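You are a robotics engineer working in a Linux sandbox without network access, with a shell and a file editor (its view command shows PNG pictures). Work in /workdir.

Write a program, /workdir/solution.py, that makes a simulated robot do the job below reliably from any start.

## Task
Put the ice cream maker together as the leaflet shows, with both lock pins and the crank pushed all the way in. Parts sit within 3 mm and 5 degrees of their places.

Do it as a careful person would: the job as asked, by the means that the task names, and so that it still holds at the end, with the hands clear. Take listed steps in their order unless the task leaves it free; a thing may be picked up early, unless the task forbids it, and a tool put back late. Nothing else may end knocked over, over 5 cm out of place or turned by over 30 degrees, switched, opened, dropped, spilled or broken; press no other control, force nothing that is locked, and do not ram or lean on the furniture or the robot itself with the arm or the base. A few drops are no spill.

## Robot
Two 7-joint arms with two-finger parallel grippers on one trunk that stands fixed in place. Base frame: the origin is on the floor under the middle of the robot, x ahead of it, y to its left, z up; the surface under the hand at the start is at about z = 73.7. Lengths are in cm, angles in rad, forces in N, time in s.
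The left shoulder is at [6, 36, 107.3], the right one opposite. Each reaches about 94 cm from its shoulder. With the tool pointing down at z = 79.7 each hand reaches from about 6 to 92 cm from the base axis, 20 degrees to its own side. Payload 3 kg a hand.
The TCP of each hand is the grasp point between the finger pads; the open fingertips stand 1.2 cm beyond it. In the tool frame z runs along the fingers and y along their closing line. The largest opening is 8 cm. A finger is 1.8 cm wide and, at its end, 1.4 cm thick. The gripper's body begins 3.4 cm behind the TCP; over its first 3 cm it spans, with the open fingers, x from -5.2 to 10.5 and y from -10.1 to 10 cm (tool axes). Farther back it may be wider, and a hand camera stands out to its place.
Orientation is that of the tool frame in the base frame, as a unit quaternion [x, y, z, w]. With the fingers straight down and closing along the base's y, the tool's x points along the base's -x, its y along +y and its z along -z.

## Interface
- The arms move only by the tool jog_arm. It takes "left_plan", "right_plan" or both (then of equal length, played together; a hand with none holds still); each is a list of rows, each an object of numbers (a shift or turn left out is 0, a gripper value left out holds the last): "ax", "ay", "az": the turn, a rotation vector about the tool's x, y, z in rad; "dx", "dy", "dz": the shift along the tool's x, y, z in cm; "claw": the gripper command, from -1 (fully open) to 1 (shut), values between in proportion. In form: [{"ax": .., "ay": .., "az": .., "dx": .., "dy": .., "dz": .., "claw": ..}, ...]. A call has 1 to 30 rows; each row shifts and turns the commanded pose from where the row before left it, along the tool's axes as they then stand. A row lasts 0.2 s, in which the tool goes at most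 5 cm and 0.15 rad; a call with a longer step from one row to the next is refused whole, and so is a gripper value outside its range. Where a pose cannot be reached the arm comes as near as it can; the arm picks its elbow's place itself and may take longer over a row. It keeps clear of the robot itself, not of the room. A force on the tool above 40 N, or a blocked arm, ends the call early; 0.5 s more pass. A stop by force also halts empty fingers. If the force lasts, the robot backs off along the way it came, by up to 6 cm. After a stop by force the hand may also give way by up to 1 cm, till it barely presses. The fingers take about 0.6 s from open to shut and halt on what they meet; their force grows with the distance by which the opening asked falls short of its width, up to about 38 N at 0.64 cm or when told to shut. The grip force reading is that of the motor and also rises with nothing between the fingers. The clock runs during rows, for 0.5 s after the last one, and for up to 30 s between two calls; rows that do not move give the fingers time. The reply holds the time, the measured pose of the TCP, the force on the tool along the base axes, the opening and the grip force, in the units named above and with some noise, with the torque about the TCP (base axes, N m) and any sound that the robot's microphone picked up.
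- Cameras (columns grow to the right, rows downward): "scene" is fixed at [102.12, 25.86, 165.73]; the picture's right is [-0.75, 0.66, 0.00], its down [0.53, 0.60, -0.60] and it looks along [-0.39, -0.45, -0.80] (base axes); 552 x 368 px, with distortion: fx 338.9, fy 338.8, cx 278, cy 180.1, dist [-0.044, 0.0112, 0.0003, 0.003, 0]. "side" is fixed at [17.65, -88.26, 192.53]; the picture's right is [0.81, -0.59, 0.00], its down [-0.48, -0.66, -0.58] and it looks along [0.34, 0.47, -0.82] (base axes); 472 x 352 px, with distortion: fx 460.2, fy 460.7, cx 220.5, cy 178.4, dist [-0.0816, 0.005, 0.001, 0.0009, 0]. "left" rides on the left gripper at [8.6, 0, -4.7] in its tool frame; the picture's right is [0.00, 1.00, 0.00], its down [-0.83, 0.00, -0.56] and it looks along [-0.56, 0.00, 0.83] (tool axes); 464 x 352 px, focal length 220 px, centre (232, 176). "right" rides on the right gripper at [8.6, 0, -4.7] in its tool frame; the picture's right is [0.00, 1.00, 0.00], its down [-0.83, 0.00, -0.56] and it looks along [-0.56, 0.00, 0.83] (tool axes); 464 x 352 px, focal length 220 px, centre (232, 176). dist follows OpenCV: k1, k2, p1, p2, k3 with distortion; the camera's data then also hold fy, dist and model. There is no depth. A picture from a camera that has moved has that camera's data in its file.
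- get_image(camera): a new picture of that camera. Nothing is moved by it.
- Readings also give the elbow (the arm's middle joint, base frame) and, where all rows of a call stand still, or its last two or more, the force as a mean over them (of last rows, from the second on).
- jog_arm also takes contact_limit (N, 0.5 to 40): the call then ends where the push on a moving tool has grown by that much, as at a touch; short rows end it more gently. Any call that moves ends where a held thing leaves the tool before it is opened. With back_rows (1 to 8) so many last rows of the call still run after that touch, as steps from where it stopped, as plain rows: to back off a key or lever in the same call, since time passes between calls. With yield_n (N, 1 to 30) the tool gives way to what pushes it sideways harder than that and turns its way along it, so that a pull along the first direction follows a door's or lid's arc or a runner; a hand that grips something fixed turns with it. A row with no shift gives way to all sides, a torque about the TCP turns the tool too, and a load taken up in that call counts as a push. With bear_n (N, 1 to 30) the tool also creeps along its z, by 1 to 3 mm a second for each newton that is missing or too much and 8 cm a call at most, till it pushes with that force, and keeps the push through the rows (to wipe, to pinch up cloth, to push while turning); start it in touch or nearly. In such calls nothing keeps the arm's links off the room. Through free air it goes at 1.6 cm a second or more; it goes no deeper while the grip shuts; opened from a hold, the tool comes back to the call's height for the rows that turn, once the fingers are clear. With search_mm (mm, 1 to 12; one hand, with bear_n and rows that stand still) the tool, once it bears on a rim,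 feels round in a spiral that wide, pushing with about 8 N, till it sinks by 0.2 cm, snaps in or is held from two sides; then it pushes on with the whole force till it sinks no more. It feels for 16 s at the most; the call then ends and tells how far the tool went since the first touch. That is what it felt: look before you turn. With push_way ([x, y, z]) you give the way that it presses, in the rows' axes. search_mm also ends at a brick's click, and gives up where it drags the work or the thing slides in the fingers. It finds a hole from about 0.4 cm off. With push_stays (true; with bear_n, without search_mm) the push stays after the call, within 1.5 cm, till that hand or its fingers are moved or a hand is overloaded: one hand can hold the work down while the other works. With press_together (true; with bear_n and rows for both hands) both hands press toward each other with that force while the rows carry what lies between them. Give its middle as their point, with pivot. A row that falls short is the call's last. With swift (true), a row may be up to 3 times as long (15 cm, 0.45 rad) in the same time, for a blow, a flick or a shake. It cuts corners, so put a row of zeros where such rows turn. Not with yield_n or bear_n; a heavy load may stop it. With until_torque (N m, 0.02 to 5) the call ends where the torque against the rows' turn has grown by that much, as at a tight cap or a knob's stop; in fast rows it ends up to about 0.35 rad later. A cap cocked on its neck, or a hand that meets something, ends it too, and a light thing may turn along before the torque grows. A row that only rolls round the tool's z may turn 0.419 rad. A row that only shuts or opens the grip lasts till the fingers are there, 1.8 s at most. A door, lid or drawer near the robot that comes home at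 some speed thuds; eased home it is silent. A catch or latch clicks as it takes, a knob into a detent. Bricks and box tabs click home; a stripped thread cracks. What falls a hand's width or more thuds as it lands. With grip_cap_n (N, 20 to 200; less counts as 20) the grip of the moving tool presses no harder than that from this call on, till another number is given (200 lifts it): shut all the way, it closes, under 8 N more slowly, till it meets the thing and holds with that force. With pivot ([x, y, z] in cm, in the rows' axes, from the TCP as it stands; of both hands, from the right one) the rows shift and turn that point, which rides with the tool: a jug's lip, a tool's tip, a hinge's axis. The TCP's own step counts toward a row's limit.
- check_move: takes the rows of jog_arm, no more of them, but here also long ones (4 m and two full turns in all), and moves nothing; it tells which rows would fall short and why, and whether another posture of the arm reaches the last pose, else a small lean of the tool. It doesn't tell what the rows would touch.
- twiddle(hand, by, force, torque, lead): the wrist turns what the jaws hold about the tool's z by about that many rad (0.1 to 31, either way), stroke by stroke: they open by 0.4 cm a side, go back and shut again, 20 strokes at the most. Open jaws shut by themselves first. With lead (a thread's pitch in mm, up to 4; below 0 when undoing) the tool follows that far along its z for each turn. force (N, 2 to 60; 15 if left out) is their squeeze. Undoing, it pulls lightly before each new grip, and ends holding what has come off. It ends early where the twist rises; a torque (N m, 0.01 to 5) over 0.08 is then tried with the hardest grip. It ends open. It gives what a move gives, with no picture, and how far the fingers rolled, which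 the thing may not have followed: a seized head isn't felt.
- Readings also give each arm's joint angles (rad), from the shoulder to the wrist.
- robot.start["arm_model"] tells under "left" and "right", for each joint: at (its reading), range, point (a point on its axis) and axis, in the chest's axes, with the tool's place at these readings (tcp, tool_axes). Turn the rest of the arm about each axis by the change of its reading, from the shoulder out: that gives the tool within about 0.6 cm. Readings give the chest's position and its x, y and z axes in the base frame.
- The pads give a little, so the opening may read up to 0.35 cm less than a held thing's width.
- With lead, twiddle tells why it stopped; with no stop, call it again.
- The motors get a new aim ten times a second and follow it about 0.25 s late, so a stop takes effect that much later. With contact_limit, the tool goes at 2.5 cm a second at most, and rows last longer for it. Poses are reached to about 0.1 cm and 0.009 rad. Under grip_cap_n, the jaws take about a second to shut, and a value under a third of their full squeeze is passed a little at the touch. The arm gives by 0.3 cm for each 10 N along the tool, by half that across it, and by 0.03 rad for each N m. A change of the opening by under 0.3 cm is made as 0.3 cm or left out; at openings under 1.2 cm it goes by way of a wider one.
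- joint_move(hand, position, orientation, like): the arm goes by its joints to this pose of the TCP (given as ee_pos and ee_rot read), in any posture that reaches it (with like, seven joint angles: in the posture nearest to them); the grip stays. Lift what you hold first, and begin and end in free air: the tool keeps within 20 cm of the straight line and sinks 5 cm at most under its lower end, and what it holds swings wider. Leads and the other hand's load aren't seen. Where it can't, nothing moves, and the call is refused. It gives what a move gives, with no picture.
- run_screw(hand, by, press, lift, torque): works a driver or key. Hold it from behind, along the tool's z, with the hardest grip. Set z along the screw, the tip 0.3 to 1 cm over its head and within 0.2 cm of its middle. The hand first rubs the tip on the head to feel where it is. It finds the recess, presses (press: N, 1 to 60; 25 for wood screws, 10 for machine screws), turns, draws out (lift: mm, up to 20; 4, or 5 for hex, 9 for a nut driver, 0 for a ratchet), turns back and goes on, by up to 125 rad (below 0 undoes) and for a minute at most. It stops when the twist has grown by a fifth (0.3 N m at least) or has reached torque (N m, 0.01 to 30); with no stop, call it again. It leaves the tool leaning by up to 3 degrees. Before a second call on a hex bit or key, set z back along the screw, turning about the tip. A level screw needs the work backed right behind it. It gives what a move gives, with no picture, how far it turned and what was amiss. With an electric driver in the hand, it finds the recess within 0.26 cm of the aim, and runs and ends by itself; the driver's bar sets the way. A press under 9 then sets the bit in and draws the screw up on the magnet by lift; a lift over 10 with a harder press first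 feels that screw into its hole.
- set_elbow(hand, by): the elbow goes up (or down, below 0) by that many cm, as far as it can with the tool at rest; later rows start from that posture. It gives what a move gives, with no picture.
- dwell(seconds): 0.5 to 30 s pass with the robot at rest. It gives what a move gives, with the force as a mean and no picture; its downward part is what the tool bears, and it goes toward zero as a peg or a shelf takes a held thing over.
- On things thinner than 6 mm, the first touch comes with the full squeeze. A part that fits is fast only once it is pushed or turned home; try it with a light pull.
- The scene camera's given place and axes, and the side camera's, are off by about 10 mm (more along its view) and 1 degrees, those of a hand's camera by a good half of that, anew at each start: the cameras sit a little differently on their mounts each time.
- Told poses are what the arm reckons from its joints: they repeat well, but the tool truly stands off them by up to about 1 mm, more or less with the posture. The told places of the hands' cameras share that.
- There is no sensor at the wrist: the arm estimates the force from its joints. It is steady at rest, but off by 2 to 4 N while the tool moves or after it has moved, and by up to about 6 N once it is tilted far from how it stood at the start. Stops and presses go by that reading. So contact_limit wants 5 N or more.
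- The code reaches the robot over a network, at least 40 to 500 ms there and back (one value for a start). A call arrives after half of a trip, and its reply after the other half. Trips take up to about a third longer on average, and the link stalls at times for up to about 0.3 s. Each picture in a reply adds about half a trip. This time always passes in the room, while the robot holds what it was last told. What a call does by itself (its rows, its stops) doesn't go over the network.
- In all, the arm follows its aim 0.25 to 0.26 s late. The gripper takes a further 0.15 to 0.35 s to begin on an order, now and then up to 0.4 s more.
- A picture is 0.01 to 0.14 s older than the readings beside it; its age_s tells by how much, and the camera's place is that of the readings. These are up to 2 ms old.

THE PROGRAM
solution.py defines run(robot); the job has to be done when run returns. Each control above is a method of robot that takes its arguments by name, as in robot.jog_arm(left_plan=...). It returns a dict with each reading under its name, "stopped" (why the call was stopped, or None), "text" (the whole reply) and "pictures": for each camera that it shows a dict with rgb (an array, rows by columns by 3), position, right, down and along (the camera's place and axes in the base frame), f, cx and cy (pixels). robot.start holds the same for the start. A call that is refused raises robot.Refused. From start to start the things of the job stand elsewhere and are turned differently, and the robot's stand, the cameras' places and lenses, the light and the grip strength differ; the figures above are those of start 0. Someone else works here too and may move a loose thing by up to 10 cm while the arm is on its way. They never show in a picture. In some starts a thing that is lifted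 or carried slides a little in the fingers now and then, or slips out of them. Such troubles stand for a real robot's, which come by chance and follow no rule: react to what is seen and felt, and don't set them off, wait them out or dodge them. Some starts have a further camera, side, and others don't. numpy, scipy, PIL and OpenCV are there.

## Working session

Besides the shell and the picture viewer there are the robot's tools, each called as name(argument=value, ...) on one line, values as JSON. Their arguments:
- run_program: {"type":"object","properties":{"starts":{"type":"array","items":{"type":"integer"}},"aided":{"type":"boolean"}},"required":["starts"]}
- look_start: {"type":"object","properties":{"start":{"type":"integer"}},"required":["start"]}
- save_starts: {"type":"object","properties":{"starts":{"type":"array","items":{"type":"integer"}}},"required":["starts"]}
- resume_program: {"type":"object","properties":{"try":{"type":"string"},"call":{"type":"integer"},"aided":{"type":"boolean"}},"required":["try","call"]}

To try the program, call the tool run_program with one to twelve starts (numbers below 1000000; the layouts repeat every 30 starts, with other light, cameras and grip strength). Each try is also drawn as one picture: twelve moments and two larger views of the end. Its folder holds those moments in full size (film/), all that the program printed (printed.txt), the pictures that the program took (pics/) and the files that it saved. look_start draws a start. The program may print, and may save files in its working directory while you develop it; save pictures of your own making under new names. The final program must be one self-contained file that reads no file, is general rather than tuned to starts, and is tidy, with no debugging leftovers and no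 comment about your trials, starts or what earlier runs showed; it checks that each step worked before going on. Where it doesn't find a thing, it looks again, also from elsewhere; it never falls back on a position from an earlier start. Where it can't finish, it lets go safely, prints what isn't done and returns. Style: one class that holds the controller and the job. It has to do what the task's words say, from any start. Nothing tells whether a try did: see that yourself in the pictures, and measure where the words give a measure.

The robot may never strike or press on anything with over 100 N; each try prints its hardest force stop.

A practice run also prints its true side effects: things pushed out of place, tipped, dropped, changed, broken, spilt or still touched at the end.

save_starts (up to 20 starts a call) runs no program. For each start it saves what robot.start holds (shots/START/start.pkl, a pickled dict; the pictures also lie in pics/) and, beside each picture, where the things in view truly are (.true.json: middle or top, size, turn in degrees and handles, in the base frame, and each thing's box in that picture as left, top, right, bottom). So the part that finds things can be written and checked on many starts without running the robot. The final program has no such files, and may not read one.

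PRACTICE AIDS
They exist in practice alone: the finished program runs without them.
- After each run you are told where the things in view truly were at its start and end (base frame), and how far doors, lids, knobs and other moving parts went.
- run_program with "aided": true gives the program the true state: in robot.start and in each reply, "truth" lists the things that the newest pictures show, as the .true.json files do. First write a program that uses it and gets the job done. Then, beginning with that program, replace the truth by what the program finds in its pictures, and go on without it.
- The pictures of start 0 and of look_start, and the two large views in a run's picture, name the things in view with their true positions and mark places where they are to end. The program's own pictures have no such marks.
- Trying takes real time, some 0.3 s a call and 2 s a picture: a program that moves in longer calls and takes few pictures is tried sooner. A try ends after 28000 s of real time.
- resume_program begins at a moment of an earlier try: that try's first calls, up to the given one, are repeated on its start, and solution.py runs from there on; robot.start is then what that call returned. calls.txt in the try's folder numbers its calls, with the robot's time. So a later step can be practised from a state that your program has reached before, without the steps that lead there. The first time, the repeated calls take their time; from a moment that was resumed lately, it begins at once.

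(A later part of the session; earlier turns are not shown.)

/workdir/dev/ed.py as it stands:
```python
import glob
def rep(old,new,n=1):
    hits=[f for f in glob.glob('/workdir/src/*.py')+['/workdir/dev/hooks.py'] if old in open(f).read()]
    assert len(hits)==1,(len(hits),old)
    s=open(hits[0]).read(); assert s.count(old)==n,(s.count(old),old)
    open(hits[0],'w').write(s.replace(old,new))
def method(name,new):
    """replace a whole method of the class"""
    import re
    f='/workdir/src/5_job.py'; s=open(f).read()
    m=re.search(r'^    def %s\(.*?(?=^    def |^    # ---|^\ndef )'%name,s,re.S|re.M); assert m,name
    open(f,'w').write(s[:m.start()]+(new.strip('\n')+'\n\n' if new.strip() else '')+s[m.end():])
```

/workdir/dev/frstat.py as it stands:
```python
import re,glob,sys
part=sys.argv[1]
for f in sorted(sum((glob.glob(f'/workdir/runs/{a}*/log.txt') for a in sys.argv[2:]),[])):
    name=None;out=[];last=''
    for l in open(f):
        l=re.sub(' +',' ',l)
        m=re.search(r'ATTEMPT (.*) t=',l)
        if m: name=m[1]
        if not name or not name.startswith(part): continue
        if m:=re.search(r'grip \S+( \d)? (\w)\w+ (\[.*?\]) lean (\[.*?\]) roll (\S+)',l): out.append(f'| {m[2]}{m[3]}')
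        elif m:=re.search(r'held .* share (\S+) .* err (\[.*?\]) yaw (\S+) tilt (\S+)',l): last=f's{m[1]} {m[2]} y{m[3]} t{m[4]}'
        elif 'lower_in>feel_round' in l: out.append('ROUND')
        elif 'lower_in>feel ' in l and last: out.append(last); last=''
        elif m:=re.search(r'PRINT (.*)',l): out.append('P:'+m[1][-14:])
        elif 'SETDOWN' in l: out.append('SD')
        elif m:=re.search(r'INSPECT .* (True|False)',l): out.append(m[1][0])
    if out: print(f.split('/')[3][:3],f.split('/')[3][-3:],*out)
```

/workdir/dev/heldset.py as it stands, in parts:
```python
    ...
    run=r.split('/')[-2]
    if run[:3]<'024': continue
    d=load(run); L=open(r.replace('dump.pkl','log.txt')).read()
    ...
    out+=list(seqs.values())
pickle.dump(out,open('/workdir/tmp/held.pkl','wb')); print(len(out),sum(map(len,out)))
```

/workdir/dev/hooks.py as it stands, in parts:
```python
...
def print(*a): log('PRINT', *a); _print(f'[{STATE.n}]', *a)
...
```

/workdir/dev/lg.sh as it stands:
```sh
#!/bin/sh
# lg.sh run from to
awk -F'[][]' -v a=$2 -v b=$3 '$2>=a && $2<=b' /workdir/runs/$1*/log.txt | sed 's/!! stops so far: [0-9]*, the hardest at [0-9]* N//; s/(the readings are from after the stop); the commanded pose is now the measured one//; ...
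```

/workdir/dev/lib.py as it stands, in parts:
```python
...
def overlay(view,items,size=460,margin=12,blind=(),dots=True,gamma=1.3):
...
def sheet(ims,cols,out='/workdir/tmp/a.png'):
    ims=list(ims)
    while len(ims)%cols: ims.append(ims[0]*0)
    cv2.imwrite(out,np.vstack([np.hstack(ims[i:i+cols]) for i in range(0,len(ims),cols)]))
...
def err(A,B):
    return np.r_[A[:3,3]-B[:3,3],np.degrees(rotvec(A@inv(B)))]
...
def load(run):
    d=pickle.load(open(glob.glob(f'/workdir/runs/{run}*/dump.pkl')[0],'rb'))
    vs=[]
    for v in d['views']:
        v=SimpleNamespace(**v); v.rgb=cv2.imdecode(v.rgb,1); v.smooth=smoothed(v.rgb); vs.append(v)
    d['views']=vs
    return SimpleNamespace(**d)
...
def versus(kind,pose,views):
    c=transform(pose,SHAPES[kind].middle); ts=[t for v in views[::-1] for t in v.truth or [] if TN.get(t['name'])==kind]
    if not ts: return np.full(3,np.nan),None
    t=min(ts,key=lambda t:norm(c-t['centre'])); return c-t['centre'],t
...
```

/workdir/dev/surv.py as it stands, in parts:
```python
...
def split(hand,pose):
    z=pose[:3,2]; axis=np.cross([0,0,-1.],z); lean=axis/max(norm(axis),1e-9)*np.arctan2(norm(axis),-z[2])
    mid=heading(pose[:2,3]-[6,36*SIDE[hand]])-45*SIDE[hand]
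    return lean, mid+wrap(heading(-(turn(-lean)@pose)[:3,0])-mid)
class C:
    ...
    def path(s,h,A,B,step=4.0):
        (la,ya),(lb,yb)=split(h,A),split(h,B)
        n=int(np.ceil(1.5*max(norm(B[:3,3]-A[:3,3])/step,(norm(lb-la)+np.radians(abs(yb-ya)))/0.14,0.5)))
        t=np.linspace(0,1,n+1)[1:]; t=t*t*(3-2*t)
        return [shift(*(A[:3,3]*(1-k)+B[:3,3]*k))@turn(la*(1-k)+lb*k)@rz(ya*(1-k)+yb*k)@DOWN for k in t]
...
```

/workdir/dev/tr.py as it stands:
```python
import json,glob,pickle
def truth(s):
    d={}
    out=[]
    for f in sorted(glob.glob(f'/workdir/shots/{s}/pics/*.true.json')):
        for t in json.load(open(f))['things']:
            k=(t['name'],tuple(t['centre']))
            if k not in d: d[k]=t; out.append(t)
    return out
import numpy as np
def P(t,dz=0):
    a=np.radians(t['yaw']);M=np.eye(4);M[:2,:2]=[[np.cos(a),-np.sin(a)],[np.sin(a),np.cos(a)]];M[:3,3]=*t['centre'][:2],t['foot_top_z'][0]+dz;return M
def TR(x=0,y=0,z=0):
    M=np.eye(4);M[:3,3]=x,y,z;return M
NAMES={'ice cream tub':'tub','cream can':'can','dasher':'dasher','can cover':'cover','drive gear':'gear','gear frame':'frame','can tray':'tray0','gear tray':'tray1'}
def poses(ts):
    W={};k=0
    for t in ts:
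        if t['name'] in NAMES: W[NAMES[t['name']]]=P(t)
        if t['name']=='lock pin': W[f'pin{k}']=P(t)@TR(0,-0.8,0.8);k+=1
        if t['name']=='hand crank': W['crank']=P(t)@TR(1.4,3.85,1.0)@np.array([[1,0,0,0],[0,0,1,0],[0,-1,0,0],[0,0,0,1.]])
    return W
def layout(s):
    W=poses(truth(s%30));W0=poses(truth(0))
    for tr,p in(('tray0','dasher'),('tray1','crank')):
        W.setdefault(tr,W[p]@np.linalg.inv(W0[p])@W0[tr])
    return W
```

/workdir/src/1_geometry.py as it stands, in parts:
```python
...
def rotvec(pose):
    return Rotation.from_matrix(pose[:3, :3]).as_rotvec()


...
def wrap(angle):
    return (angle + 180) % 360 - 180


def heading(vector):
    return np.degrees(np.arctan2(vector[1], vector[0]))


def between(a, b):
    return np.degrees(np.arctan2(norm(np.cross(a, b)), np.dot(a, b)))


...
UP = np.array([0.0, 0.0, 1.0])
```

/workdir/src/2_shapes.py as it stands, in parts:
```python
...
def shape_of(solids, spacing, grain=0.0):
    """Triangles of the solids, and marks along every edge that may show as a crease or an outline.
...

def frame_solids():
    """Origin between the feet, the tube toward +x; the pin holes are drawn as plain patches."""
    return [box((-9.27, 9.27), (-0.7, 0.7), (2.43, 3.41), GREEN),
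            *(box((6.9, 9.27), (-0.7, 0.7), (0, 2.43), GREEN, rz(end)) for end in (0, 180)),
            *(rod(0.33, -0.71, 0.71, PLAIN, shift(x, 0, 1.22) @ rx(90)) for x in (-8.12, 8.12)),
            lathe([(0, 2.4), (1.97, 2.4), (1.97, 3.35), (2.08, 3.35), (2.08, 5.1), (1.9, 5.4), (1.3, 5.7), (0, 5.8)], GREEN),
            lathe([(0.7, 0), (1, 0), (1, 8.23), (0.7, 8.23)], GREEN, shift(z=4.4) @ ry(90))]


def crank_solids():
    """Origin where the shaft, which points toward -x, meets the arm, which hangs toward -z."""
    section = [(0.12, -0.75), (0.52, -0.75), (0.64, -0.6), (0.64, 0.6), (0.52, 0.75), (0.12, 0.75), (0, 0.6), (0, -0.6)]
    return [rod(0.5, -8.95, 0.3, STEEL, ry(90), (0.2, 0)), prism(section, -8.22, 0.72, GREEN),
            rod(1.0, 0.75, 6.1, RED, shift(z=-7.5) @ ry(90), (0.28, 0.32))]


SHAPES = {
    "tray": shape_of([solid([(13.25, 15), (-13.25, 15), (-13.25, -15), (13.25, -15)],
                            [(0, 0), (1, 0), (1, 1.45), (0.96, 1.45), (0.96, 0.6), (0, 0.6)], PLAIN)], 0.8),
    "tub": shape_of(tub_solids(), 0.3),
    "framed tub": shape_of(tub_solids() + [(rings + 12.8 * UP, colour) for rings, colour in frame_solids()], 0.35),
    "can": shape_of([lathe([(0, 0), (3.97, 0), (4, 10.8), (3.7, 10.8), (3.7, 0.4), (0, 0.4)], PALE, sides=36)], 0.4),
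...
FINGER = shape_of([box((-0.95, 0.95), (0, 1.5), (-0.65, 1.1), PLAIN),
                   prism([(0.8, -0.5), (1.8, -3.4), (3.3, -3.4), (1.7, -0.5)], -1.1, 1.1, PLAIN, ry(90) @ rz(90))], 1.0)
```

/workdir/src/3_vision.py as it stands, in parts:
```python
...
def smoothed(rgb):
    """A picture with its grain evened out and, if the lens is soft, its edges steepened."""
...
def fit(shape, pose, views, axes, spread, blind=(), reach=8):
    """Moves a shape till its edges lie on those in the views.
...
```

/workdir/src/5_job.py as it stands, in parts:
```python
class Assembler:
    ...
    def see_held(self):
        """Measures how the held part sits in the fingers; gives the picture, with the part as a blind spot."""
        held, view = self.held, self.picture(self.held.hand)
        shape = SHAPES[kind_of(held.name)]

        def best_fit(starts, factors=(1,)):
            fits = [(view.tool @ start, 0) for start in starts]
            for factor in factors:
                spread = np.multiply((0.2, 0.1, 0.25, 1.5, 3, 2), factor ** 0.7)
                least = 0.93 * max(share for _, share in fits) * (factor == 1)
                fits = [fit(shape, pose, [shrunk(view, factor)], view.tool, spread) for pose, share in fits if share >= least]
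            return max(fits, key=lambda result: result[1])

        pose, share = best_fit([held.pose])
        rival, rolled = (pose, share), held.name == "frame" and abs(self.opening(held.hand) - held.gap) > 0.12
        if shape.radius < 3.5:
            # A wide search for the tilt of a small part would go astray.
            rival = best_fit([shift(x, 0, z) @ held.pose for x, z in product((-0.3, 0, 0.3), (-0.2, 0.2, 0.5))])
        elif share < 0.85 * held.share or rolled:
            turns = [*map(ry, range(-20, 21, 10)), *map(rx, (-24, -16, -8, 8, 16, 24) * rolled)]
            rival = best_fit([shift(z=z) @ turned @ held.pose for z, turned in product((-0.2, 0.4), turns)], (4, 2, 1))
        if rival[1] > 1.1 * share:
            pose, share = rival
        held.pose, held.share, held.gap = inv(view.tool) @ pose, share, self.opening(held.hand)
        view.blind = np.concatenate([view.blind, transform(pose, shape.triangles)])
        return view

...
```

run_program(starts=[270,272,273,274,275,276,277,278], aided=true)

```text
start 270: the program ran to its end; ended at 927 s after 483 calls; force stops 0; side effects: none; picture: runs/040_start270/film.png
truly, at the start (base frame, cm): ice cream tub middle [75.4, -29.1, 82.6], turned -2.0 degrees; cream can middle [75.6, 16.8, 81.0], turned 10.0 degrees; dasher middle [67.9, 4.5, 82.7], turned -121.0 degrees; can cover middle [88.8, 5.6, 76.8], turned 10.0 degrees; drive gear middle [80.3, -3.0, 76.2], turned -121.0 degrees; gear frame middle [70.5, -55.3, 78.5], turned -88.0 degrees; lock pin middle [53.1, -47.4, 76.4], turned -88.0 degrees; lock pin middle [53.3, -53.4, 76.4], turned -88.0 degrees; hand crank middle [58.3, -58.0, 76.6], turned -88.0 degrees; gear tray middle [62.1, -55.6, 75.7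], turned -88.0 degrees; can tray middle [77.7, 6.2, 76.4], turned -121.0 degrees
truly, at the end (base frame, cm): ice cream tub middle [59.5, -12.8, 82.6], turned -30.0 degrees; cream can middle [59.5, -12.8, 81.6], turned 44.0 degrees; dasher middle [59.5, -12.8, 83.7], turned -120.0 degrees; can cover middle [59.5, -12.9, 87.4], turned -53.0 degrees; drive gear middle [59.5, -12.9, 89.3], turned 148.0 degrees; gear frame middle [59.5, -12.8, 90.7], turned -30.0 degrees; lock pin middle [52.0, -9.5, 89.0], turned -30.0 degrees; lock pin middle [66.0, -17.6, 88.9], turned -31.0 degrees; hand crank middle [67.7, -17.5, 88.3], turned -29.0 degrees
[170] cover: the cover is no longer where it was
END can [0. 0. -1.] 0; das [0. 0. 1.1] 0; cov [0. -0.1 4.8] 0; gea [0. -0.1 6.7] 0; fra [0. 0. 8.1] 0; pin [-8.1 -0.9 6.4] 9; pin [8. -0.9 6.3] 17; cra [9.5 0. 5.7] 89
cpu 152 pics 124 done 8 MB 389

start 272: the program ran to its end; ended at 1108 s after 502 calls; force stops 0; side effects: none; picture: runs/040_start272/film.png
truly, at the start (base frame, cm): ice cream tub middle [76.1, -14.1, 81.0], turned -180.0 degrees; cream can middle [72.7, 19.9, 79.4], turned 171.0 degrees; dasher middle [72.0, 8.3, 81.1], turned -108.0 degrees; can cover middle [89.5, 15.3, 75.2], turned -108.0 degrees; drive gear middle [85.8, 3.9, 74.6], turned -108.0 degrees; gear frame middle [73.7, -48.9, 76.9], turned 63.0 degrees; lock pin middle [57.6, -34.0, 74.8], turned -104.0 degrees; lock pin middle [56.2, -39.8, 74.8], turned -104.0 degrees; hand crank middle [59.7, -45.6, 75.0], turned -104.0 degrees; gear tray middle [64.0, -44.3, 74.1], turned -104.0 degrees; can tray middle [81.1, 12.2, 74.8], turned -108.0 degrees
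truly, at the end (base frame, cm): ice cream tub middle [63.1, -8.6, 81.0], turned -29.0 degrees; cream can middle [63.1, -8.6, 80.0], turned 177.0 degrees; dasher middle [63.1, -8.6, 82.1], turned -119.0 degrees; can cover middle [63.1, -8.6, 85.8], turned 168.0 degrees; drive gear middle [63.2, -8.6, 87.7], turned -75.0 degrees; gear frame middle [63.1, -8.5, 89.1], turned -29.0 degrees; lock pin middle [69.7, -13.2, 87.3], turned -29.0 degrees; lock pin middle [55.5, -5.5, 87.4], turned -29.0 degrees; hand crank middle [71.4, -13.1, 86.7], turned -28.0 degrees
[187] gear: the gear slipped out of the fingers
[212] gear: the gear slipped out of the fingers
[362] pin 2: the pin 2 slipped out of the fingers
END can [0. 0. -1.] 0; das [0. 0. 1.1] 0; cov [0. 0. 4.8] 0; gea [0.1 0. 6.7] 0; fra [-0.  0.1 8.1] 0; pin [8. -0.8 6.3] 24; pin [-8.2 -1.  6.4] 4; cra [9.4 0.1 5.7] 89
cpu 151 pics 132 done 8 MB 394

start 273: the program ran to its end; ended at 1343 s after 596 calls; force stops 0; side effects: none; picture: runs/040_start273/film.png
truly, at the start (base frame, cm): ice cream tub middle [79.1, -10.1, 82.0], turned 63.0 degrees; cream can middle [77.7, 28.5, 80.4], turned -97.0 degrees; dasher middle [75.6, 16.2, 82.1], turned -97.0 degrees; can cover middle [88.2, 25.0, 76.3], turned 173.0 degrees; drive gear middle [90.0, 14.4, 75.6], turned -97.0 degrees; gear frame middle [76.6, -48.9, 77.6], turned 94.0 degrees; lock pin middle [64.4, -27.2, 75.8], turned -104.0 degrees; lock pin middle [62.9, -33.1, 75.8], turned -104.0 degrees; hand crank middle [66.5, -38.9, 76.0], turned -104.0 degrees; gear tray middle [70.8, -37.6, 75.2], turned -104.0 degrees
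truly, at the end (base frame, cm): ice cream tub middle [67.8, -5.4, 82.0], turned -62.0 degrees; cream can middle [67.8, -5.4, 81.0], turned -126.0 degrees; dasher middle [67.8, -5.4, 83.1], turned -152.0 degrees; can cover middle [67.7, -5.4, 86.9], turned 87.0 degrees; drive gear middle [67.8, -5.5, 88.7], turned -105.0 degrees; gear frame middle [67.8, -5.4, 90.1], turned -62.0 degrees; lock pin middle [70.9, -12.9, 88.4], turned -59.0 degrees; lock pin middle [63.2, 1.3, 88.4], turned -62.0 degrees; hand crank middle [72.3, -13.7, 87.7], turned -62.0 degrees
[238] frame: the frame does not go in
[259] frame: the frame does not go in
[335] pin 1: the pin 1 slipped out of the fingers
END can [0. 0. -1.] 0; das [0. 0. 1.1] 0; cov [-0. -0.1 4.9] 0; gea [0.1 -0.  6.7] 0; fra [0. 0. 8.1] 0; pin [8.1 -0.8 6.4] 86; pin [-8.1 -0.9 6.4] 8; cra [9.4 0.1 5.7] 89
cpu 160 pics 150 done 8 MB 396

start 274: the program ran to its end; ended at 789 s after 399 calls; force stops 0; side effects: none; picture: runs/040_start274/film.png
truly, at the start (base frame, cm): ice cream tub middle [81.5, 12.7, 82.5], turned -9.0 degrees; cream can middle [70.2, 49.3, 80.9], turned 122.0 degrees; dasher middle [70.0, 38.2, 82.6], turned -106.0 degrees; can cover middle [82.8, 46.7, 76.7], turned 65.0 degrees; drive gear middle [84.0, 34.2, 76.1], turned -106.0 degrees; gear frame middle [86.0, -21.6, 78.4], turned -116.0 degrees; lock pin middle [69.1, -7.7, 76.3], turned -97.0 degrees; lock pin middle [68.4, -13.6, 76.3], turned -97.0 degrees; hand crank middle [72.7, -19.0, 76.5], turned -97.0 degrees; gear tray middle [76.8, -17.1, 75.6], turned -97.0 degrees
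truly, at the end (base frame, cm): ice cream tub middle [66.5, 13.6, 82.5], turned -45.0 degrees; cream can middle [66.5, 13.5, 81.5], turned 114.0 degrees; dasher middle [66.5, 13.5, 83.6], turned -134.0 degrees; can cover middle [66.5, 13.5, 87.3], turned -37.0 degrees; drive gear middle [66.6, 13.6, 89.2], turned 147.0 degrees; gear frame middle [66.5, 13.6, 90.6], turned -45.0 degrees; lock pin middle [71.5, 7.2, 88.8], turned -45.0 degrees; lock pin middle [60.1, 18.7, 88.8], turned -45.0 degrees; hand crank middle [73.3, 7.0, 88.2], turned -45.0 degrees
END can [0.1 -0.1 -1. ] 0; das [0.1 -0.1 1.1] 1; cov [0.1 -0.1 4.8] 0; gea [0.1 0.1 6.7] 0; fra [0. 0. 8.1] 0; pin [8.1 -1.  6.3] 19; pin [-8.1 -0.9 6.3] 11; cra [9.5 0.1 5.7] 92
cpu 144 pics 110 done 8 MB 403

start 275: the program ran to its end; ended at 942 s after 489 calls; force stops 0; side effects: none; picture: runs/040_start275/film.png
truly, at the start (base frame, cm): ice cream tub middle [70.5, 29.1, 81.3], turned -88.0 degrees; cream can middle [47.6, 65.5, 79.7], turned -23.0 degrees; dasher middle [53.3, 52.9, 81.4], turned -77.0 degrees; can cover middle [64.0, 68.2, 75.5], turned 102.0 degrees; drive gear middle [67.4, 56.1, 74.9], turned -77.0 degrees; gear frame middle [82.8, 0.9, 77.2], turned -85.0 degrees; lock pin middle [64.9, 7.7, 75.1], turned -85.0 degrees; lock pin middle [65.5, 1.8, 75.1], turned -85.0 degrees; hand crank middle [70.7, -2.6, 75.3], turned -85.0 degrees; can tray middle [59.2, 60.9, 75.1], turned -77.0 degrees; gear tray middle [74.3, 0.1, 74.4], turned -85.0 degrees
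truly, at the end (base frame, cm): ice cream tub middle [58.4, 27.5, 81.3], turned -51.0 degrees; cream can middle [58.5, 27.5, 80.3], turned -72.0 degrees; dasher middle [58.5, 27.5, 82.4], turned -141.0 degrees; can cover middle [58.5, 27.4, 86.1], turned 80.0 degrees; drive gear middle [58.5, 27.4, 88.0], turned -129.0 degrees; gear frame middle [58.4, 27.6, 89.4], turned -51.0 degrees; lock pin middle [52.6, 33.2, 87.6], turned -51.0 degrees; lock pin middle [62.9, 20.7, 87.6], turned -51.0 degrees; hand crank middle [64.4, 20.2, 87.0], turned -50.0 degrees
END can [0.1 0.1 -1. ] 0; das [0.1 0.1 1.1] 0; cov [0.1 0. 4.8] 0; gea [0.1 0. 6.7] 0; fra [-0.1 0.1 8.1] 0; pin [-8.1 -0.9 6.3] 1; pin [8.1 -0.8 6.3] 16; cra [9.4 0.1 5.7] 88
cpu 156 pics 124 done 8 MB 394

start 276: the program ran to its end; ended at 858 s after 400 calls; force stops 0; side effects: none; picture: runs/040_start276/film.png
truly, at the start (base frame, cm): ice cream tub middle [76.8, 13.8, 81.6], turned -116.0 degrees; cream can middle [63.6, 43.9, 80.0], turned 123.0 degrees; dasher middle [67.2, 34.9, 81.7], turned -70.0 degrees; can cover middle [72.9, 51.7, 75.8], turned -77.0 degrees; drive gear middle [80.8, 39.9, 75.2], turned -70.0 degrees; gear frame middle [83.5, -23.1, 77.5], turned 71.0 degrees; lock pin middle [66.7, -11.1, 75.4], turned -92.0 degrees; lock pin middle [66.4, -17.1, 75.4], turned -92.0 degrees; hand crank middle [71.1, -22.1, 75.6], turned -92.0 degrees; can tray middle [72.0, 43.6, 75.4], turned -70.0 degrees; gear tray middle [75.0, -19.9, 74.7], turned -92.0 degrees
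truly, at the end (base frame, cm): ice cream tub middle [62.8, 10.5, 81.6], turned -51.0 degrees; cream can middle [62.8, 10.5, 80.6], turned 132.0 degrees; dasher middle [62.8, 10.5, 82.7], turned -142.0 degrees; can cover middle [62.8, 10.5, 86.4], turned -98.0 degrees; drive gear middle [62.9, 10.5, 88.3], turned -121.0 degrees; gear frame middle [62.8, 10.6, 89.7], turned -51.0 degrees; lock pin middle [67.2, 3.7, 88.0], turned -51.0 degrees; lock pin middle [57.0, 16.2, 88.0], turned -50.0 degrees; hand crank middle [68.8, 3.2, 87.2], turned -50.0 degrees
END can [-0. -0. -1.] 0; das [-0. -0.  1.1] 0; cov [-0. -0.  4.8] 0; gea [0.1 0.1 6.7] 0; fra [-0.1 0.1 8.1] 0; pin [8.1 -0.9 6.4] 20; pin [-8.1 -0.9 6.4] 11; cra [9.4 0.1 5.6] 90
cpu 152 pics 108 done 8 MB 395

start 277: the program ran to its end; ended at 840 s after 399 calls; force stops 0; side effects: none; picture: runs/040_start277/film.png
truly, at the start (base frame, cm): ice cream tub middle [79.8, 14.0, 80.9], turned -42.0 degrees; cream can middle [65.2, 48.8, 79.3], turned 55.0 degrees; dasher middle [68.9, 35.9, 81.0], turned -82.0 degrees; can cover middle [83.5, 49.4, 75.1], turned -46.0 degrees; drive gear middle [83.2, 37.9, 74.5], turned -82.0 degrees; gear frame middle [81.5, -18.9, 76.8], turned -61.0 degrees; lock pin middle [63.6, -10.7, 74.7], turned -82.0 degrees; lock pin middle [64.4, -16.7, 74.7], turned -82.0 degrees; hand crank middle [69.9, -20.7, 74.9], turned -82.0 degrees; gear tray middle [73.4, -17.9, 74.0], turned -82.0 degrees
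truly, at the end (base frame, cm): ice cream tub middle [63.5, 11.3, 80.9], turned -41.0 degrees; cream can middle [63.5, 11.3, 79.9], turned 45.0 degrees; dasher middle [63.4, 11.3, 82.0], turned -131.0 degrees; can cover middle [63.5, 11.3, 85.7], turned -137.0 degrees; drive gear middle [63.5, 11.3, 87.6], turned -142.0 degrees; gear frame middle [63.5, 11.4, 89.0], turned -41.0 degrees; lock pin middle [69.0, 5.4, 87.2], turned -42.0 degrees; lock pin middle [56.8, 15.9, 87.3], turned -40.0 degrees; hand crank middle [70.6, 5.1, 86.5], turned -41.0 degrees
END can [-0. 0. -1.] 0; das [-0.1 -0.1 1.1] 0; cov [-0.  0.  4.8] 0; gea [-0.  0.  6.7] 0; fra [-0.1 0.1 8.1] 0; pin [8. -0.8 6.3] 17; pin [-8.1 -0.9 6.4] 5; cra [9.4 -0.  5.6] 89
cpu 145 pics 106 done 8 MB 403

start 278: the program ran to its end; ended at 947 s after 485 calls; force stops 0; side effects: none; picture: runs/040_start278/film.png
truly, at the start (base frame, cm): ice cream tub middle [77.0, 20.2, 81.9], turned 69.0 degrees; cream can middle [63.7, 57.5, 80.3], turned -97.0 degrees; dasher middle [61.6, 45.1, 82.0], turned -97.0 degrees; can cover middle [80.0, 55.4, 76.1], turned 31.0 degrees; drive gear middle [76.0, 43.3, 75.5], turned -97.0 degrees; gear frame middle [83.3, -11.9, 77.8], turned -92.0 degrees; lock pin middle [66.4, -2.9, 75.7], turned -92.0 degrees; lock pin middle [66.2, -8.9, 75.7], turned -92.0 degrees; hand crank middle [70.9, -13.8, 75.9], turned -92.0 degrees; gear tray middle [74.8, -11.6, 75.0], turned -92.0 degrees; can tray middle [69.9, 50.6, 75.7], turned -97.0 degrees
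truly, at the end (base frame, cm): ice cream tub middle [62.3, 18.5, 81.9], turned -50.0 degrees; cream can middle [62.3, 18.5, 80.9], turned -84.0 degrees; dasher middle [62.3, 18.4, 83.0], turned -140.0 degrees; can cover middle [62.3, 18.5, 86.7], turned -75.0 degrees; drive gear middle [62.3, 18.5, 88.6], turned -116.0 degrees; gear frame middle [62.4, 18.5, 90.0], turned -50.0 degrees; lock pin middle [66.9, 11.7, 88.2], turned -51.0 degrees; lock pin middle [56.4, 24.1, 88.2], turned -49.0 degrees; hand crank middle [68.5, 11.2, 87.6], turned -49.0 degrees
[209] gear: the gear slipped out of the fingers
END can [0. 0. -1.] 0; das [0.1 -0.1 1.1] 0; cov [0. 0. 4.8] 0; gea [0. 0. 6.7] 0; fra [0.1 0.1 8.1] 0; pin [8.2 -0.8 6.3] 21; pin [-8.1 -0.9 6.3] 13; cra [9.6 0.1 5.7] 89
cpu 160 pics 128 done 8 MB 398
```

```bash
cd /workdir && python3 dev/frstat.py frame 039 040; python3 dev/frstat.py gear 040_start272 040_start278; sh dev/lg.sh 040_start272 178 188 200;  sh dev/lg.sh 040_start272 199 213 200
```

```text
039 264 | r[0. 0. 3.4] s0.54 [ 0.07 -0.15 0.03] y-1.0 t0.4/0 ROUND T
039 265 | r[0. 0. 3.4] s0.63 [-0.05 -0.04 -0.12] y-0.0 t1.1/0 T
039 266 | r[0. 0. 3.4] s0.61 [-0.05 0.06 -0.03] y0.0 t2.9/3 T
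039 267 | r[0. 0. 3.4] s0.64 [-0.04 -0.01 -0.08] y-0.0 t0.4/1 T
039 268 | r[0. 0. 3.4] s0.50 [0.15 0.07 0.06] y-0.3 t1.2/1 T
039 269 | r[0. 0. 3.4] s0.49 [ 0.01 -0.03 -0.06] y-1.0 t1.0/1 T
039 271 | r[ 3.6 -0.26 4.65] SD | r[0. 0. 3.4] s0.45 [-0.05 -0.03 -0.12] y0.2 t0.8/1 T
039 290 | r[ 3.6 -0.29 4.61] SD | r[0. 0. 3.4] s0.64 [ 0.09 0.05 -0.04] y0.3 t0.8/1 ROUND T
040 270 | r[0. 0. 3.4] s0.47 [ 0.05 0. -0.19] y-0.9 t0.3/1 T
040 272 | r[0. 0. 3.4] s0.54 [-0.03 -0.06 -0.05] y0.3 t0.3/1 ROUND T
040 273 | r[0. 0. 3.4] s0.48 [ 0.19 0.19 -0.09] y-0.8 t0.9/10 ROUND P:does not go in s0.52 [ 0.46 0.07 -0.39] y-0.0 t0.3/9 ROUND P:does not go in SD | r[0. 0. 3.4] s0.57 [-0.02 -0.04 -0.03] y0.3 t0.1/1 T
040 274 | r[0. 0. 3.4] s0.59 [ 0.01 0.04 -0.04] y-0.6 t0.4/0 ROUND T
040 275 | r[ 6. -0.26 4.65] SD | r[0. 0. 3.4] s0.48 [ 0.15 0.01 -0.24] y-0.7 t0.1/1 T
040 276 | r[0. 0. 3.4] s0.52 [-0.11 0.09 -0.01] y0.5 t0.2/0 T
040 277 | r[0. 0. 3.4] s0.59 [ 0.02 0.01 -0.1 ] y-0.4 t0.6/3 T
040 278 | r[0. 0. 3.4] s0.50 [ 0.03 0.03 -0.12] y-0.4 t0.1/1 T
040 272 | l[0. 0. 1.7] P:of the fingers | l[0. 0. 1.7] P:of the fingers | l[0. 0. 1.7] s0.41 [0.07 0.02 0.05] y108.0 t0.9/2 T
040 278 | l[0. 0. 1.4] P:of the fingers | l[0. 0. 1.4] s0.50 [-0.06 0.08 -0.02] y93.4 t0.2/0 T
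[178] . l pick>take_hold>set_fingers 1 t 389.2 [75.72 3.32 96.17] F [ 1. 1. -1.] w 6.53 0.0 j 0.3 
[179] . l pick>take_hold>travel>move 30 t 396.0 [80.92 3.89 95.87] F [ 2. 0. -2.] w 6.53 0.0 j 0.4 
[180] . l pick>take_hold>travel>move 13 t 399.4 [82.28 3.97 95.74] F [ 1. 1. -1.] w 6.53 0.1 j 0.4 
[181] refit ok gear n=1 v=1 share 0.48 moved 0.15 err [ 0.17 0.01 -0.05] yaw 108.1 tilt 3.4/0
[182] . l pick>take_hold>move 6 t 401.9 [83.06 4.11 78.6 ] F [2. 1. 0.] w 6.53 0.0 j 0.2 
[183] refit ok gear n=1 v=1 share 0.60 moved 0.02 err [ 0.17 -0. -0.04] yaw 108.2 tilt 3.4/0
[184] . l pick>take_hold>settle>move 1 t 403.5 [83.13 4.03 78.6 ] F [ 2. 2. -1.] w 6.53 0.1 j 0.3 
[185] . l pick>take_hold>creep 15 t 407.3 [85.79 3.85 75.65] F [ 2. -0. -1.] w 6.53 0.1 j 0.3 {'cl': 7} 
[186] . l pick>take_hold>set_fingers 1 t 409.8 [85.81 3.84 75.68] F [ 2. -0. -1.] w 3.98 31.0 j 0.3 
[187] . l pick>move 5 t 411.4 [85.76 3.82 78.44] F [ 3. 2. -3.] w 0.87 0.0 j 0.3 !! stopped in row 5 (left hand): the held thing left the tool; the commanded pose is now the measured one
[187] PRINT gear: the gear slipped out of the fingers
[199] . l locate>look_at>travel>move 13 t 444.6 [75.65 3.32 96.17] F [ 1. 2. -0.] w 0.0 23.6 j 0.6 
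[200] refit ok gear n=1 v=2 share 0.55 moved 0.12 err [ 0.07 -0.02 -0.1 ] yaw 107.0 tilt 1.2/0
[201] grip gear left [0. 0. 1.7] lean [ -0. -41. 0.] roll -113 strain 7.2
[202] . l pick>take_hold>set_fingers 1 t 448.5 [75.66 3.34 96.15] F [ 1. 2. -0.] w 6.46 0.1 j 0.6 
[203] . l pick>take_hold>travel>move 30 t 455.4 [81.05 3.8 95.88] F [ 1. -0. -2.] w 6.46 0.1 j 0.7 
[204] . l pick>take_hold>travel>move 13 t 458.9 [82.44 3.79 95.82] F [ 3. 1. -3.] w 6.46 0.1 j 0.7 
[205] refit ok gear n=1 v=1 share 0.52 moved 0.10 err [ 0.12 0.06 -0.09] yaw 107.0 tilt 1.2/0
[206] . l pick>take_hold>move 6 t 461.3 [83.11 4.05 78.56] F [ 4. 1. -0.] w 6.46 0.0 j 0.5 
[207] refit ok gear n=1 v=1 share 0.62 moved 0.06 err [ 0.13 0.01 -0.08] yaw 107.0 tilt 1.2/0
[208] . l pick>take_hold>settle>move 1 t 462.8 [83.22 3.93 78.68] F [ 2. 2. -0.] w 6.46 0.0 j 0.5 
[209] . l pick>take_hold>settle 1 t 463.9 [83.17 3.94 78.63] F [ 2. 1. -1.] w 6.46 0.0 j 0.5 
[210] . l pick>take_hold>creep 15 t 467.7 [85.77 3.96 75.61] F [ 1. 1. -0.] w 6.46 0.1 j 0.6 {'cl': 7} 
[211] . l pick>take_hold>set_fingers 1 t 469.1 [85.77 3.97 75.62] F [ 1. 1. -0.] w 3.98 31.1 j 0.6 
[212] . l pick>move 5 t 470.8 [85.79 3.95 78.63] F [ 2. 0. -3.] w 0.0 15.4 j 0.6 !! stopped in row 5 (left hand): the held thing left the tool; the commanded pose is now the measured one
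[212] PRINT gear: the gear slipped out of the fingers
```

```bash
cd /workdir && sh dev/lg.sh 040_start273 212 262 420 | grep -E "held|refit|feel|grip|PRINT|fingers"
```

```text
[214] refit ok frame n=1 v=2 share 0.56 moved 0.10 err [-0.06 0.05 -0.03] yaw -0.1 tilt 3.2/2
[215] grip frame right [0. 0. 3.4] lean [ 2. 2. -0.] roll 79 strain 0.3
[216] . r pick>take_hold>set_fingers 1 t 475.2 [ 73.79 -49.5 97.31] F [-2. 1. -1.] w 6.55 0.0 j 0.3 
[218] refit ok frame n=1 v=1 share 0.69 moved 0.04 err [-0.09 0.07 -0.02] yaw -0.4 tilt 3.1/2
[220] refit ok frame n=1 v=1 share 0.46 moved 0.07 err [-0.06 0.03 0.02] yaw 0.1 tilt 3.1/2
[224] . r pick>take_hold>set_fingers 1 t 491.9 [ 76.58 -48.81 78.08] F [-2. 0. 0.] w 4.12 29.9 j 0.5 
[227] held frame n=1 v=1 share 0.64 moved 0.20 err [-0. -0.03 -0. ] yaw 0.8 tilt 1.0/2 inhand [ 0.23 -0.04 3.38] short 9.2 askew 1
[230] held frame n=22 v=1 share 0.58 moved 0.12 err [-0. 0.06 0.1 ] yaw -2.1 tilt 11.0/1 inhand [-0.4 0.32 3.18] short 8.2 askew 11
[232] held frame n=1 v=1 share 0.43 moved 0.23 err [-0.07 0.01 -0.07] yaw -2.4 tilt 1.5/11 inhand [-0.29 0.34 3.38] short 7.3 askew 1
[232] refit ok tub n=1 v=2 share 0.37 moved 0.08 err [ 0.04 0.14 -0.2 ] yaw 0.4 tilt 0.0/0
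[234] held frame n=1 v=1 share 0.48 moved 0.19 err [ 0.19 0.19 -0.09] yaw -0.8 tilt 0.9/10 inhand [-0.43 0.47 3.38] short 3.2 askew 1
[237] . r lower_in>feel 19 t 513.5 [67.89 -5.58 92.74] F [-1. 1. -2.] w 4.12 30.6 j 0.4 {'cl': 9} !! stopped in row 7 (right hand): the force on the tool changed by as much as was asked; the commanded pose now lies on the row's line, as far along as the tool got
[238] . r lower_in>feel_round 10 t 526.5 [68.04 -5.28 92.19] F [-2. 1. -3.] w 4.12 29.8 j 0.4 {'bear_n': 12, 'search_mm': 5, 'push_way': [-0.09117921521531921, 0.1096168794448119, 0.9897830522157369]} !! the right tool went since the first touch: [0.17, 0.26, -0.53] | stopped in row 10 (right hand): it sank and bears again, or is held from two sides; the commanded pose is now the measured one
[238] PRINT frame: the frame does not go in
[246] refit ok tub n=1 v=2 share 0.52 moved 0.19 err [ 0.04 -0.02 -0.16] yaw 0.4 tilt 0.0/0
[250] held frame n=1 v=1 share 0.49 moved 0.14 err [ 0.22 0.13 -0.22] yaw -0.9 tilt 0.2/10 inhand [-0.5 0.48 3.5 ] short 8.0 askew 0
[252] held frame n=1 v=1 share 0.47 moved 0.14 err [ 0.3 0.09 -0.4 ] yaw -0.4 tilt 1.5/10 inhand [-0.53 0.51 3.63] short 7.3 askew 1
[252] refit ok tub n=1 v=2 share 0.43 moved 0.14 err [-0.05 0.03 -0.06] yaw 0.9 tilt 0.0/0
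[254] held frame n=1 v=1 share 0.52 moved 0.12 err [ 0.46 0.07 -0.39] yaw -0.0 tilt 0.3/9 inhand [-0.62 0.53 3.55] short 3.2 askew 0
[258] . r lower_in>feel 19 t 568.9 [67.36 -5.71 92.89] F [-3. 1. -2.] w 4.12 30.2 j 0.4 {'cl': 9} !! stopped in row 8 (right hand): the force on the tool changed by as much as was asked; the commanded pose now lies on the row's line, as far along as the tool got
[259] . r lower_in>feel_round 10 t 579.4 [67.66 -5.46 92.34] F [-1. 1. -1.] w 4.12 30.1 j 0.4 {'bear_n': 12, 'search_mm': 5, 'push_way': [-0.07308833923674535, 0.12770964610519775, 0.9891149280843456]} !! the right tool went since the first touch: [0.28, 0.26, -0.56] | stopped in row 10 (right hand): it sank and bears again, or is held from two sides; the commanded pose is now the measured one
[259] PRINT frame: the frame does not go in
```

```bash
cd /workdir/dev && cat > /tmp/q.py <<'E'
import sys; sys.path.insert(0,'/workdir/dev')
from lib import *
d=load('040_start273'); ims=[]
for n,which in ((227,0),(230,0),(230,-1)):
    f=[f for f in d.fits if f['n']==n and f['kind']=='frame'][which]; v=d.views[f['views'][0]]; v.blind=v.blind[:2*len(FINGER.triangles)]
    print(n,f['out'][1],err(inv(v.tool)@f['out'][0],inv(v.tool)@[g for g in d.fits if g['n']==n][0]['pose']))
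    ims.append(overlay(v,[('frame',f['out'][0])],size=500,margin=25))
sheet(ims,3)
E
python3 /tmp/q.py
```

```text
227 0.6432235613869376 [ 0.16 -0.11  0.03  0.54  2.03 -0.68]
230 0.4255464523165515 [-0.14 -0.05  0.03  0.36 -0.16 -0.19]
230 0.47140880296587984 [-0.63  0.36 -0.2  -5.84 -9.57  2.61]
```

View /workdir/tmp/a.png

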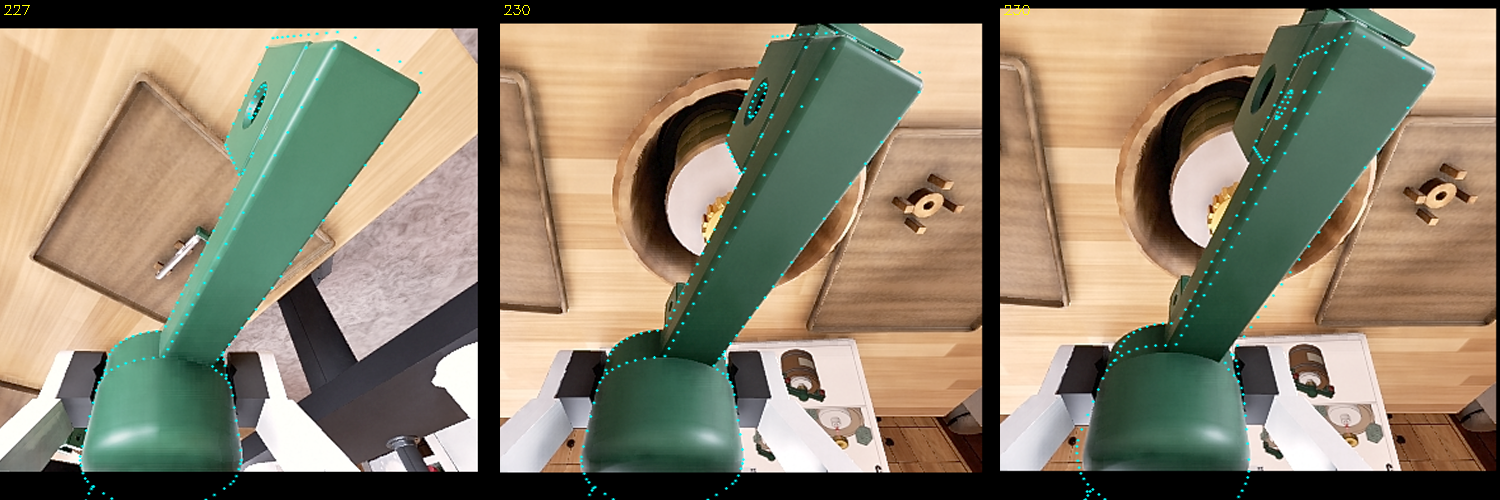

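```bash
cd /workdir/dev && cat > rival.py <<'E'
from lib import *
def tilt(k,p): return min(between(p[:3,1],UP),between(-p[:3,1],UP)) if k=='crank' else between(p[:3,2],UP)
R=[]; N=0
for f in sorted(sum((glob.glob(f'/workdir/runs/{a}*/dump.pkl') for a in sys.argv[1:]),[])):
    d=pickle.load(open(f,'rb')); V=[SimpleNamespace(**v) for v in d['views']]; g={}
    for ft in d['fits']:
        if ft['by']=='fit_from': g.setdefault(ft['n'],[]).append(ft)
    for n,fs in g.items():
        k=fs[0]['kind']
        if len(fs)<2 or SHAPES[k].radius<3.5: continue
        N+=1
        a=fs[0]['out']; b=max((x['out'] for x in fs[1:] if abs(x['spread'][0]-0.2)<1e-6),key=lambda o:o[1]); v=V[fs[0]['views'][0]]
        e=err(inv(v.tool)@b[0],inv(v.tool)@a[0])
        if norm(e[:3])<0.2 and norm(e[3:])<2.5: continue
        (ea,t),(eb,_)=versus(k,a[0],[v]),versus(k,b[0],[v])
        if t is None: continue
        R.append((b[1]/max(a[1],0.01),f"{f.split('/')[3][:3]}/{f.split('/')[3][-3:]}:{n} {k} {a[1]:.2f}->{b[1]:.2f} err {norm(ea):.2f}/{abs(tilt(k,a[0])-t['tilt']):.0f} -> {norm(eb):.2f}/{abs(tilt(k,b[0])-t['tilt']):.0f} d {e[3:].round()}"))
print(N)
for r,s in sorted(R):
    if r>1.0: print(f'{r:.2f}',s)
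E
python3 rival.py 03 04
```

```text
104
1.01 033/250:395 crank 0.40->0.40 err 0.21/1 -> 0.37/7 d [-2. -8. -0.]
1.03 033/254:340 crank 0.43->0.45 err 0.27/1 -> 0.22/1 d [-0.  0. -0.]
1.03 033/253:384 crank 0.41->0.42 err 0.30/1 -> 0.48/3 d [-0.  4. -0.]
1.04 034/261:383 crank 0.49->0.51 err 0.14/1 -> 0.34/6 d [-1. -5. -1.]
1.05 033/253:365 crank 0.48->0.51 err 0.18/4 -> 0.13/2 d [ 0.  3. -0.]
1.06 033/252:344 crank 0.47->0.50 err 0.11/1 -> 0.22/3 d [-0.  3. -0.]
1.07 040/272:448 crank 0.45->0.49 err 0.17/4 -> 0.16/1 d [-0.  4. -0.]
1.07 040/278:424 crank 0.40->0.43 err 0.09/0 -> 0.32/1 d [-1. -1.  0.]
1.08 039/271:242 frame 0.47->0.50 err 0.17/0 -> 0.10/0 d [ 2. -2. -0.]
1.11 040/273:230 frame 0.43->0.47 err 0.10/1 -> 0.14/10 d [-6. -9.  3.]
1.13 032/242:610 crank 0.42->0.47 err 0.16/0 -> 0.27/6 d [ 1. -6.  1.]
1.13 039/267:362 crank 0.43->0.48 err 0.10/2 -> 0.12/0 d [0. 2. 0.]
1.13 033/249:372 crank 0.40->0.46 err 0.29/5 -> 0.05/0 d [ 1.  5. -0.]
1.13 032/243:565 crank 0.42->0.48 err 0.17/177 -> 0.08/176 d [ 0. -2. -0.]
1.13 034/257:418 crank 0.42->0.47 err 0.38/0 -> 0.17/3 d [ 2. -4.  1.]
1.14 032/247:458 crank 0.46->0.52 err 0.23/4 -> 0.05/0 d [-1.  4. -1.]
1.15 039/264:410 crank 0.32->0.37 err 0.09/1 -> 0.76/3 d [-0. -2.  0.]
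1.16 032/246:434 crank 0.37->0.43 err 0.30/1 -> 0.31/1 d [-0. -2.  0.]
1.16 039/290:403 crank 0.43->0.50 err 0.12/3 -> 0.12/0 d [-0.  4.  0.]
1.17 033/251:380 crank 0.35->0.41 err 0.05/0 -> 0.39/3 d [-0. -3. -0.]
1.17 034/258:330 crank 0.35->0.41 err 0.27/5 -> 0.31/2 d [-0.  3. -0.]
1.18 032/248:484 crank 0.36->0.42 err 0.44/2 -> 0.56/0 d [1. 1. 0.]
1.19 040/275:420 crank 0.40->0.47 err 0.26/2 -> 0.29/1 d [-0.  2.  0.]
1.20 040/273:532 crank 0.36->0.43 err 0.40/1 -> 0.48/1 d [1. 1. 0.]
1.22 034/258:199 frame 0.41->0.50 err 0.07/1 -> 0.14/1 d [3. 0. 0.]
1.29 032/248:473 crank 0.37->0.47 err 0.18/2 -> 0.41/0 d [-1.  1.  0.]
1.40 034/262:352 crank 0.39->0.54 err 0.25/3 -> 0.63/4 d [-2. -8. -0.]
1.45 039/271:206 frame 0.24->0.35 err 0.23/8 -> 0.88/4 d [ 1. -5.  1.]
1.68 032/243:577 crank 0.27->0.46 err 0.27/175 -> 0.12/172 d [0. 4. 0.]
1.71 032/241:280 frame 0.31->0.53 err 0.15/7 -> 0.20/2 d [10. -0. -0.]
1.71 040/277:346 crank 0.30->0.52 err 0.14/2 -> 0.23/1 d [ 0. -3.  0.]
1.79 040/275:220 frame 0.26->0.47 err 0.34/8 -> 0.22/0 d [8. 1. 0.]
1.81 040/273:272 frame 0.35->0.64 err 0.46/7 -> 0.14/0 d [ 7.  4. -1.]
1.82 038/260:318 frame 0.22->0.40 err 0.31/9 -> 0.40/5 d [14.  0.  2.]
1.83 034/256:231 frame 0.22->0.40 err 0.07/2 -> 0.10/0 d [ 1. -2.  3.]
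1.90 030/230:204 frame 0.23->0.44 err 0.46/11 -> 0.22/0 d [14.  1.  1.]
2.01 033/251:207 frame 0.30->0.60 err 0.31/7 -> 0.30/1 d [-8. -1. -1.]
2.07 038/260:240 frame 0.21->0.43 err 0.42/9 -> 0.13/3 d [12. -1.  2.]
2.15 032/240:317 frame 0.19->0.40 err 0.11/0 -> 0.04/0 d [-0.  1.  2.]
2.19 032/242:375 frame 0.20->0.45 err 0.21/5 -> 0.07/1 d [ 3. -7.  1.]
2.23 039/290:221 frame 0.22->0.49 err 0.58/15 -> 0.12/1 d [17.  0.  1.]
2.30 032/243:85 can 0.28->0.63 err 1.44/0 -> 0.09/0 d [-1. -1. -0.]
2.78 039/266:253 frame 0.19->0.52 err 0.25/2 -> 0.08/0 d [ 1. -1.  2.]
3.44 032/242:355 frame 0.15->0.53 err 0.23/4 -> 0.15/2 d [-0. -6. -1.]
5.97 039/290:253 frame 0.10->0.63 err 1.95/0 -> 0.04/1 d [-0. -2. -2.]
```

```bash
cd /workdir && cat > tmp/e.py <<'E'
import sys; sys.path.insert(0,'dev')
from ed import *
rep('''        if rival[1] > 1.1 * share:
''','''        if rival[1] > share * max(1.1, 1 + 1.6 * norm(rotvec(inv(pose) @ rival[0]))):
''')
E
python3 tmp/e.py; cd dev; sed -i "s/if run\[:3\]<'024'/if run[:3]<'028'/" heldset.py; python3 heldset.py; cat > /tmp/q.py <<'E'
import sys; sys.path.insert(0,'/workdir/dev')
from lib import *
S=pickle.load(open('/workdir/tmp/held.pkl','rb'))
src=open('/workdir/src/2_shapes.py').read(); src=src[src.index('def frame_solids'):src.index('def crank_solids')]
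V=[]
for seq in S:
    s=seq[0]
    if s['kind']!='frame' or not 4.05<s['w']<4.15: continue
    v=SimpleNamespace(**vars(s['view'])); v.rgb=cv2.imdecode(v.rgb,1); v.smooth=smoothed(v.rgb)
    e,t=versus('frame',s['old'][0],[v])
    if t and norm(e)<0.4 and t['tilt']<20: V.append((v,s['old'][0],s['start'][0,0]>0))
print(len(V))
for L in ('9.27','9.2','9.15','9.1'):
    exec(src.replace('9.27',L)); sh=shape_of(frame_solids(),0.35); R=[]
    for v,p,side in V:
        q,s=fit(sh,p,[v],v.tool,(0.2,0.1,0.25,1.5,3,2)); e,t=versus('frame',q,[v]); R.append([side,s,norm(e),wrap(heading(q[:,0])-t['yaw']),between(q[:3,2],UP)-t['tilt']])
    R=np.array(R); print(L,*[(int((R[:,0]==k).sum()),np.sqrt((R[R[:,0]==k,1:]**2).mean(0)).round(3).tolist()) for k in (0,1)])
E
OMP_NUM_THREADS=1 python3 /tmp/q.py
```

```text
390 1599
48
9.27 (16, [0.601, 0.092, 0.624, 1.005]) (32, [0.569, 0.117, 0.608, 0.835])
9.2 (16, [0.615, 0.091, 0.707, 0.967]) (32, [0.571, 0.123, 0.665, 0.916])
9.15 (16, [0.617, 0.089, 0.719, 0.985]) (32, [0.562, 0.128, 0.709, 1.065])
9.1 (16, [0.61, 0.083, 0.663, 0.997]) (32, [0.556, 0.128, 0.71, 1.014])
```

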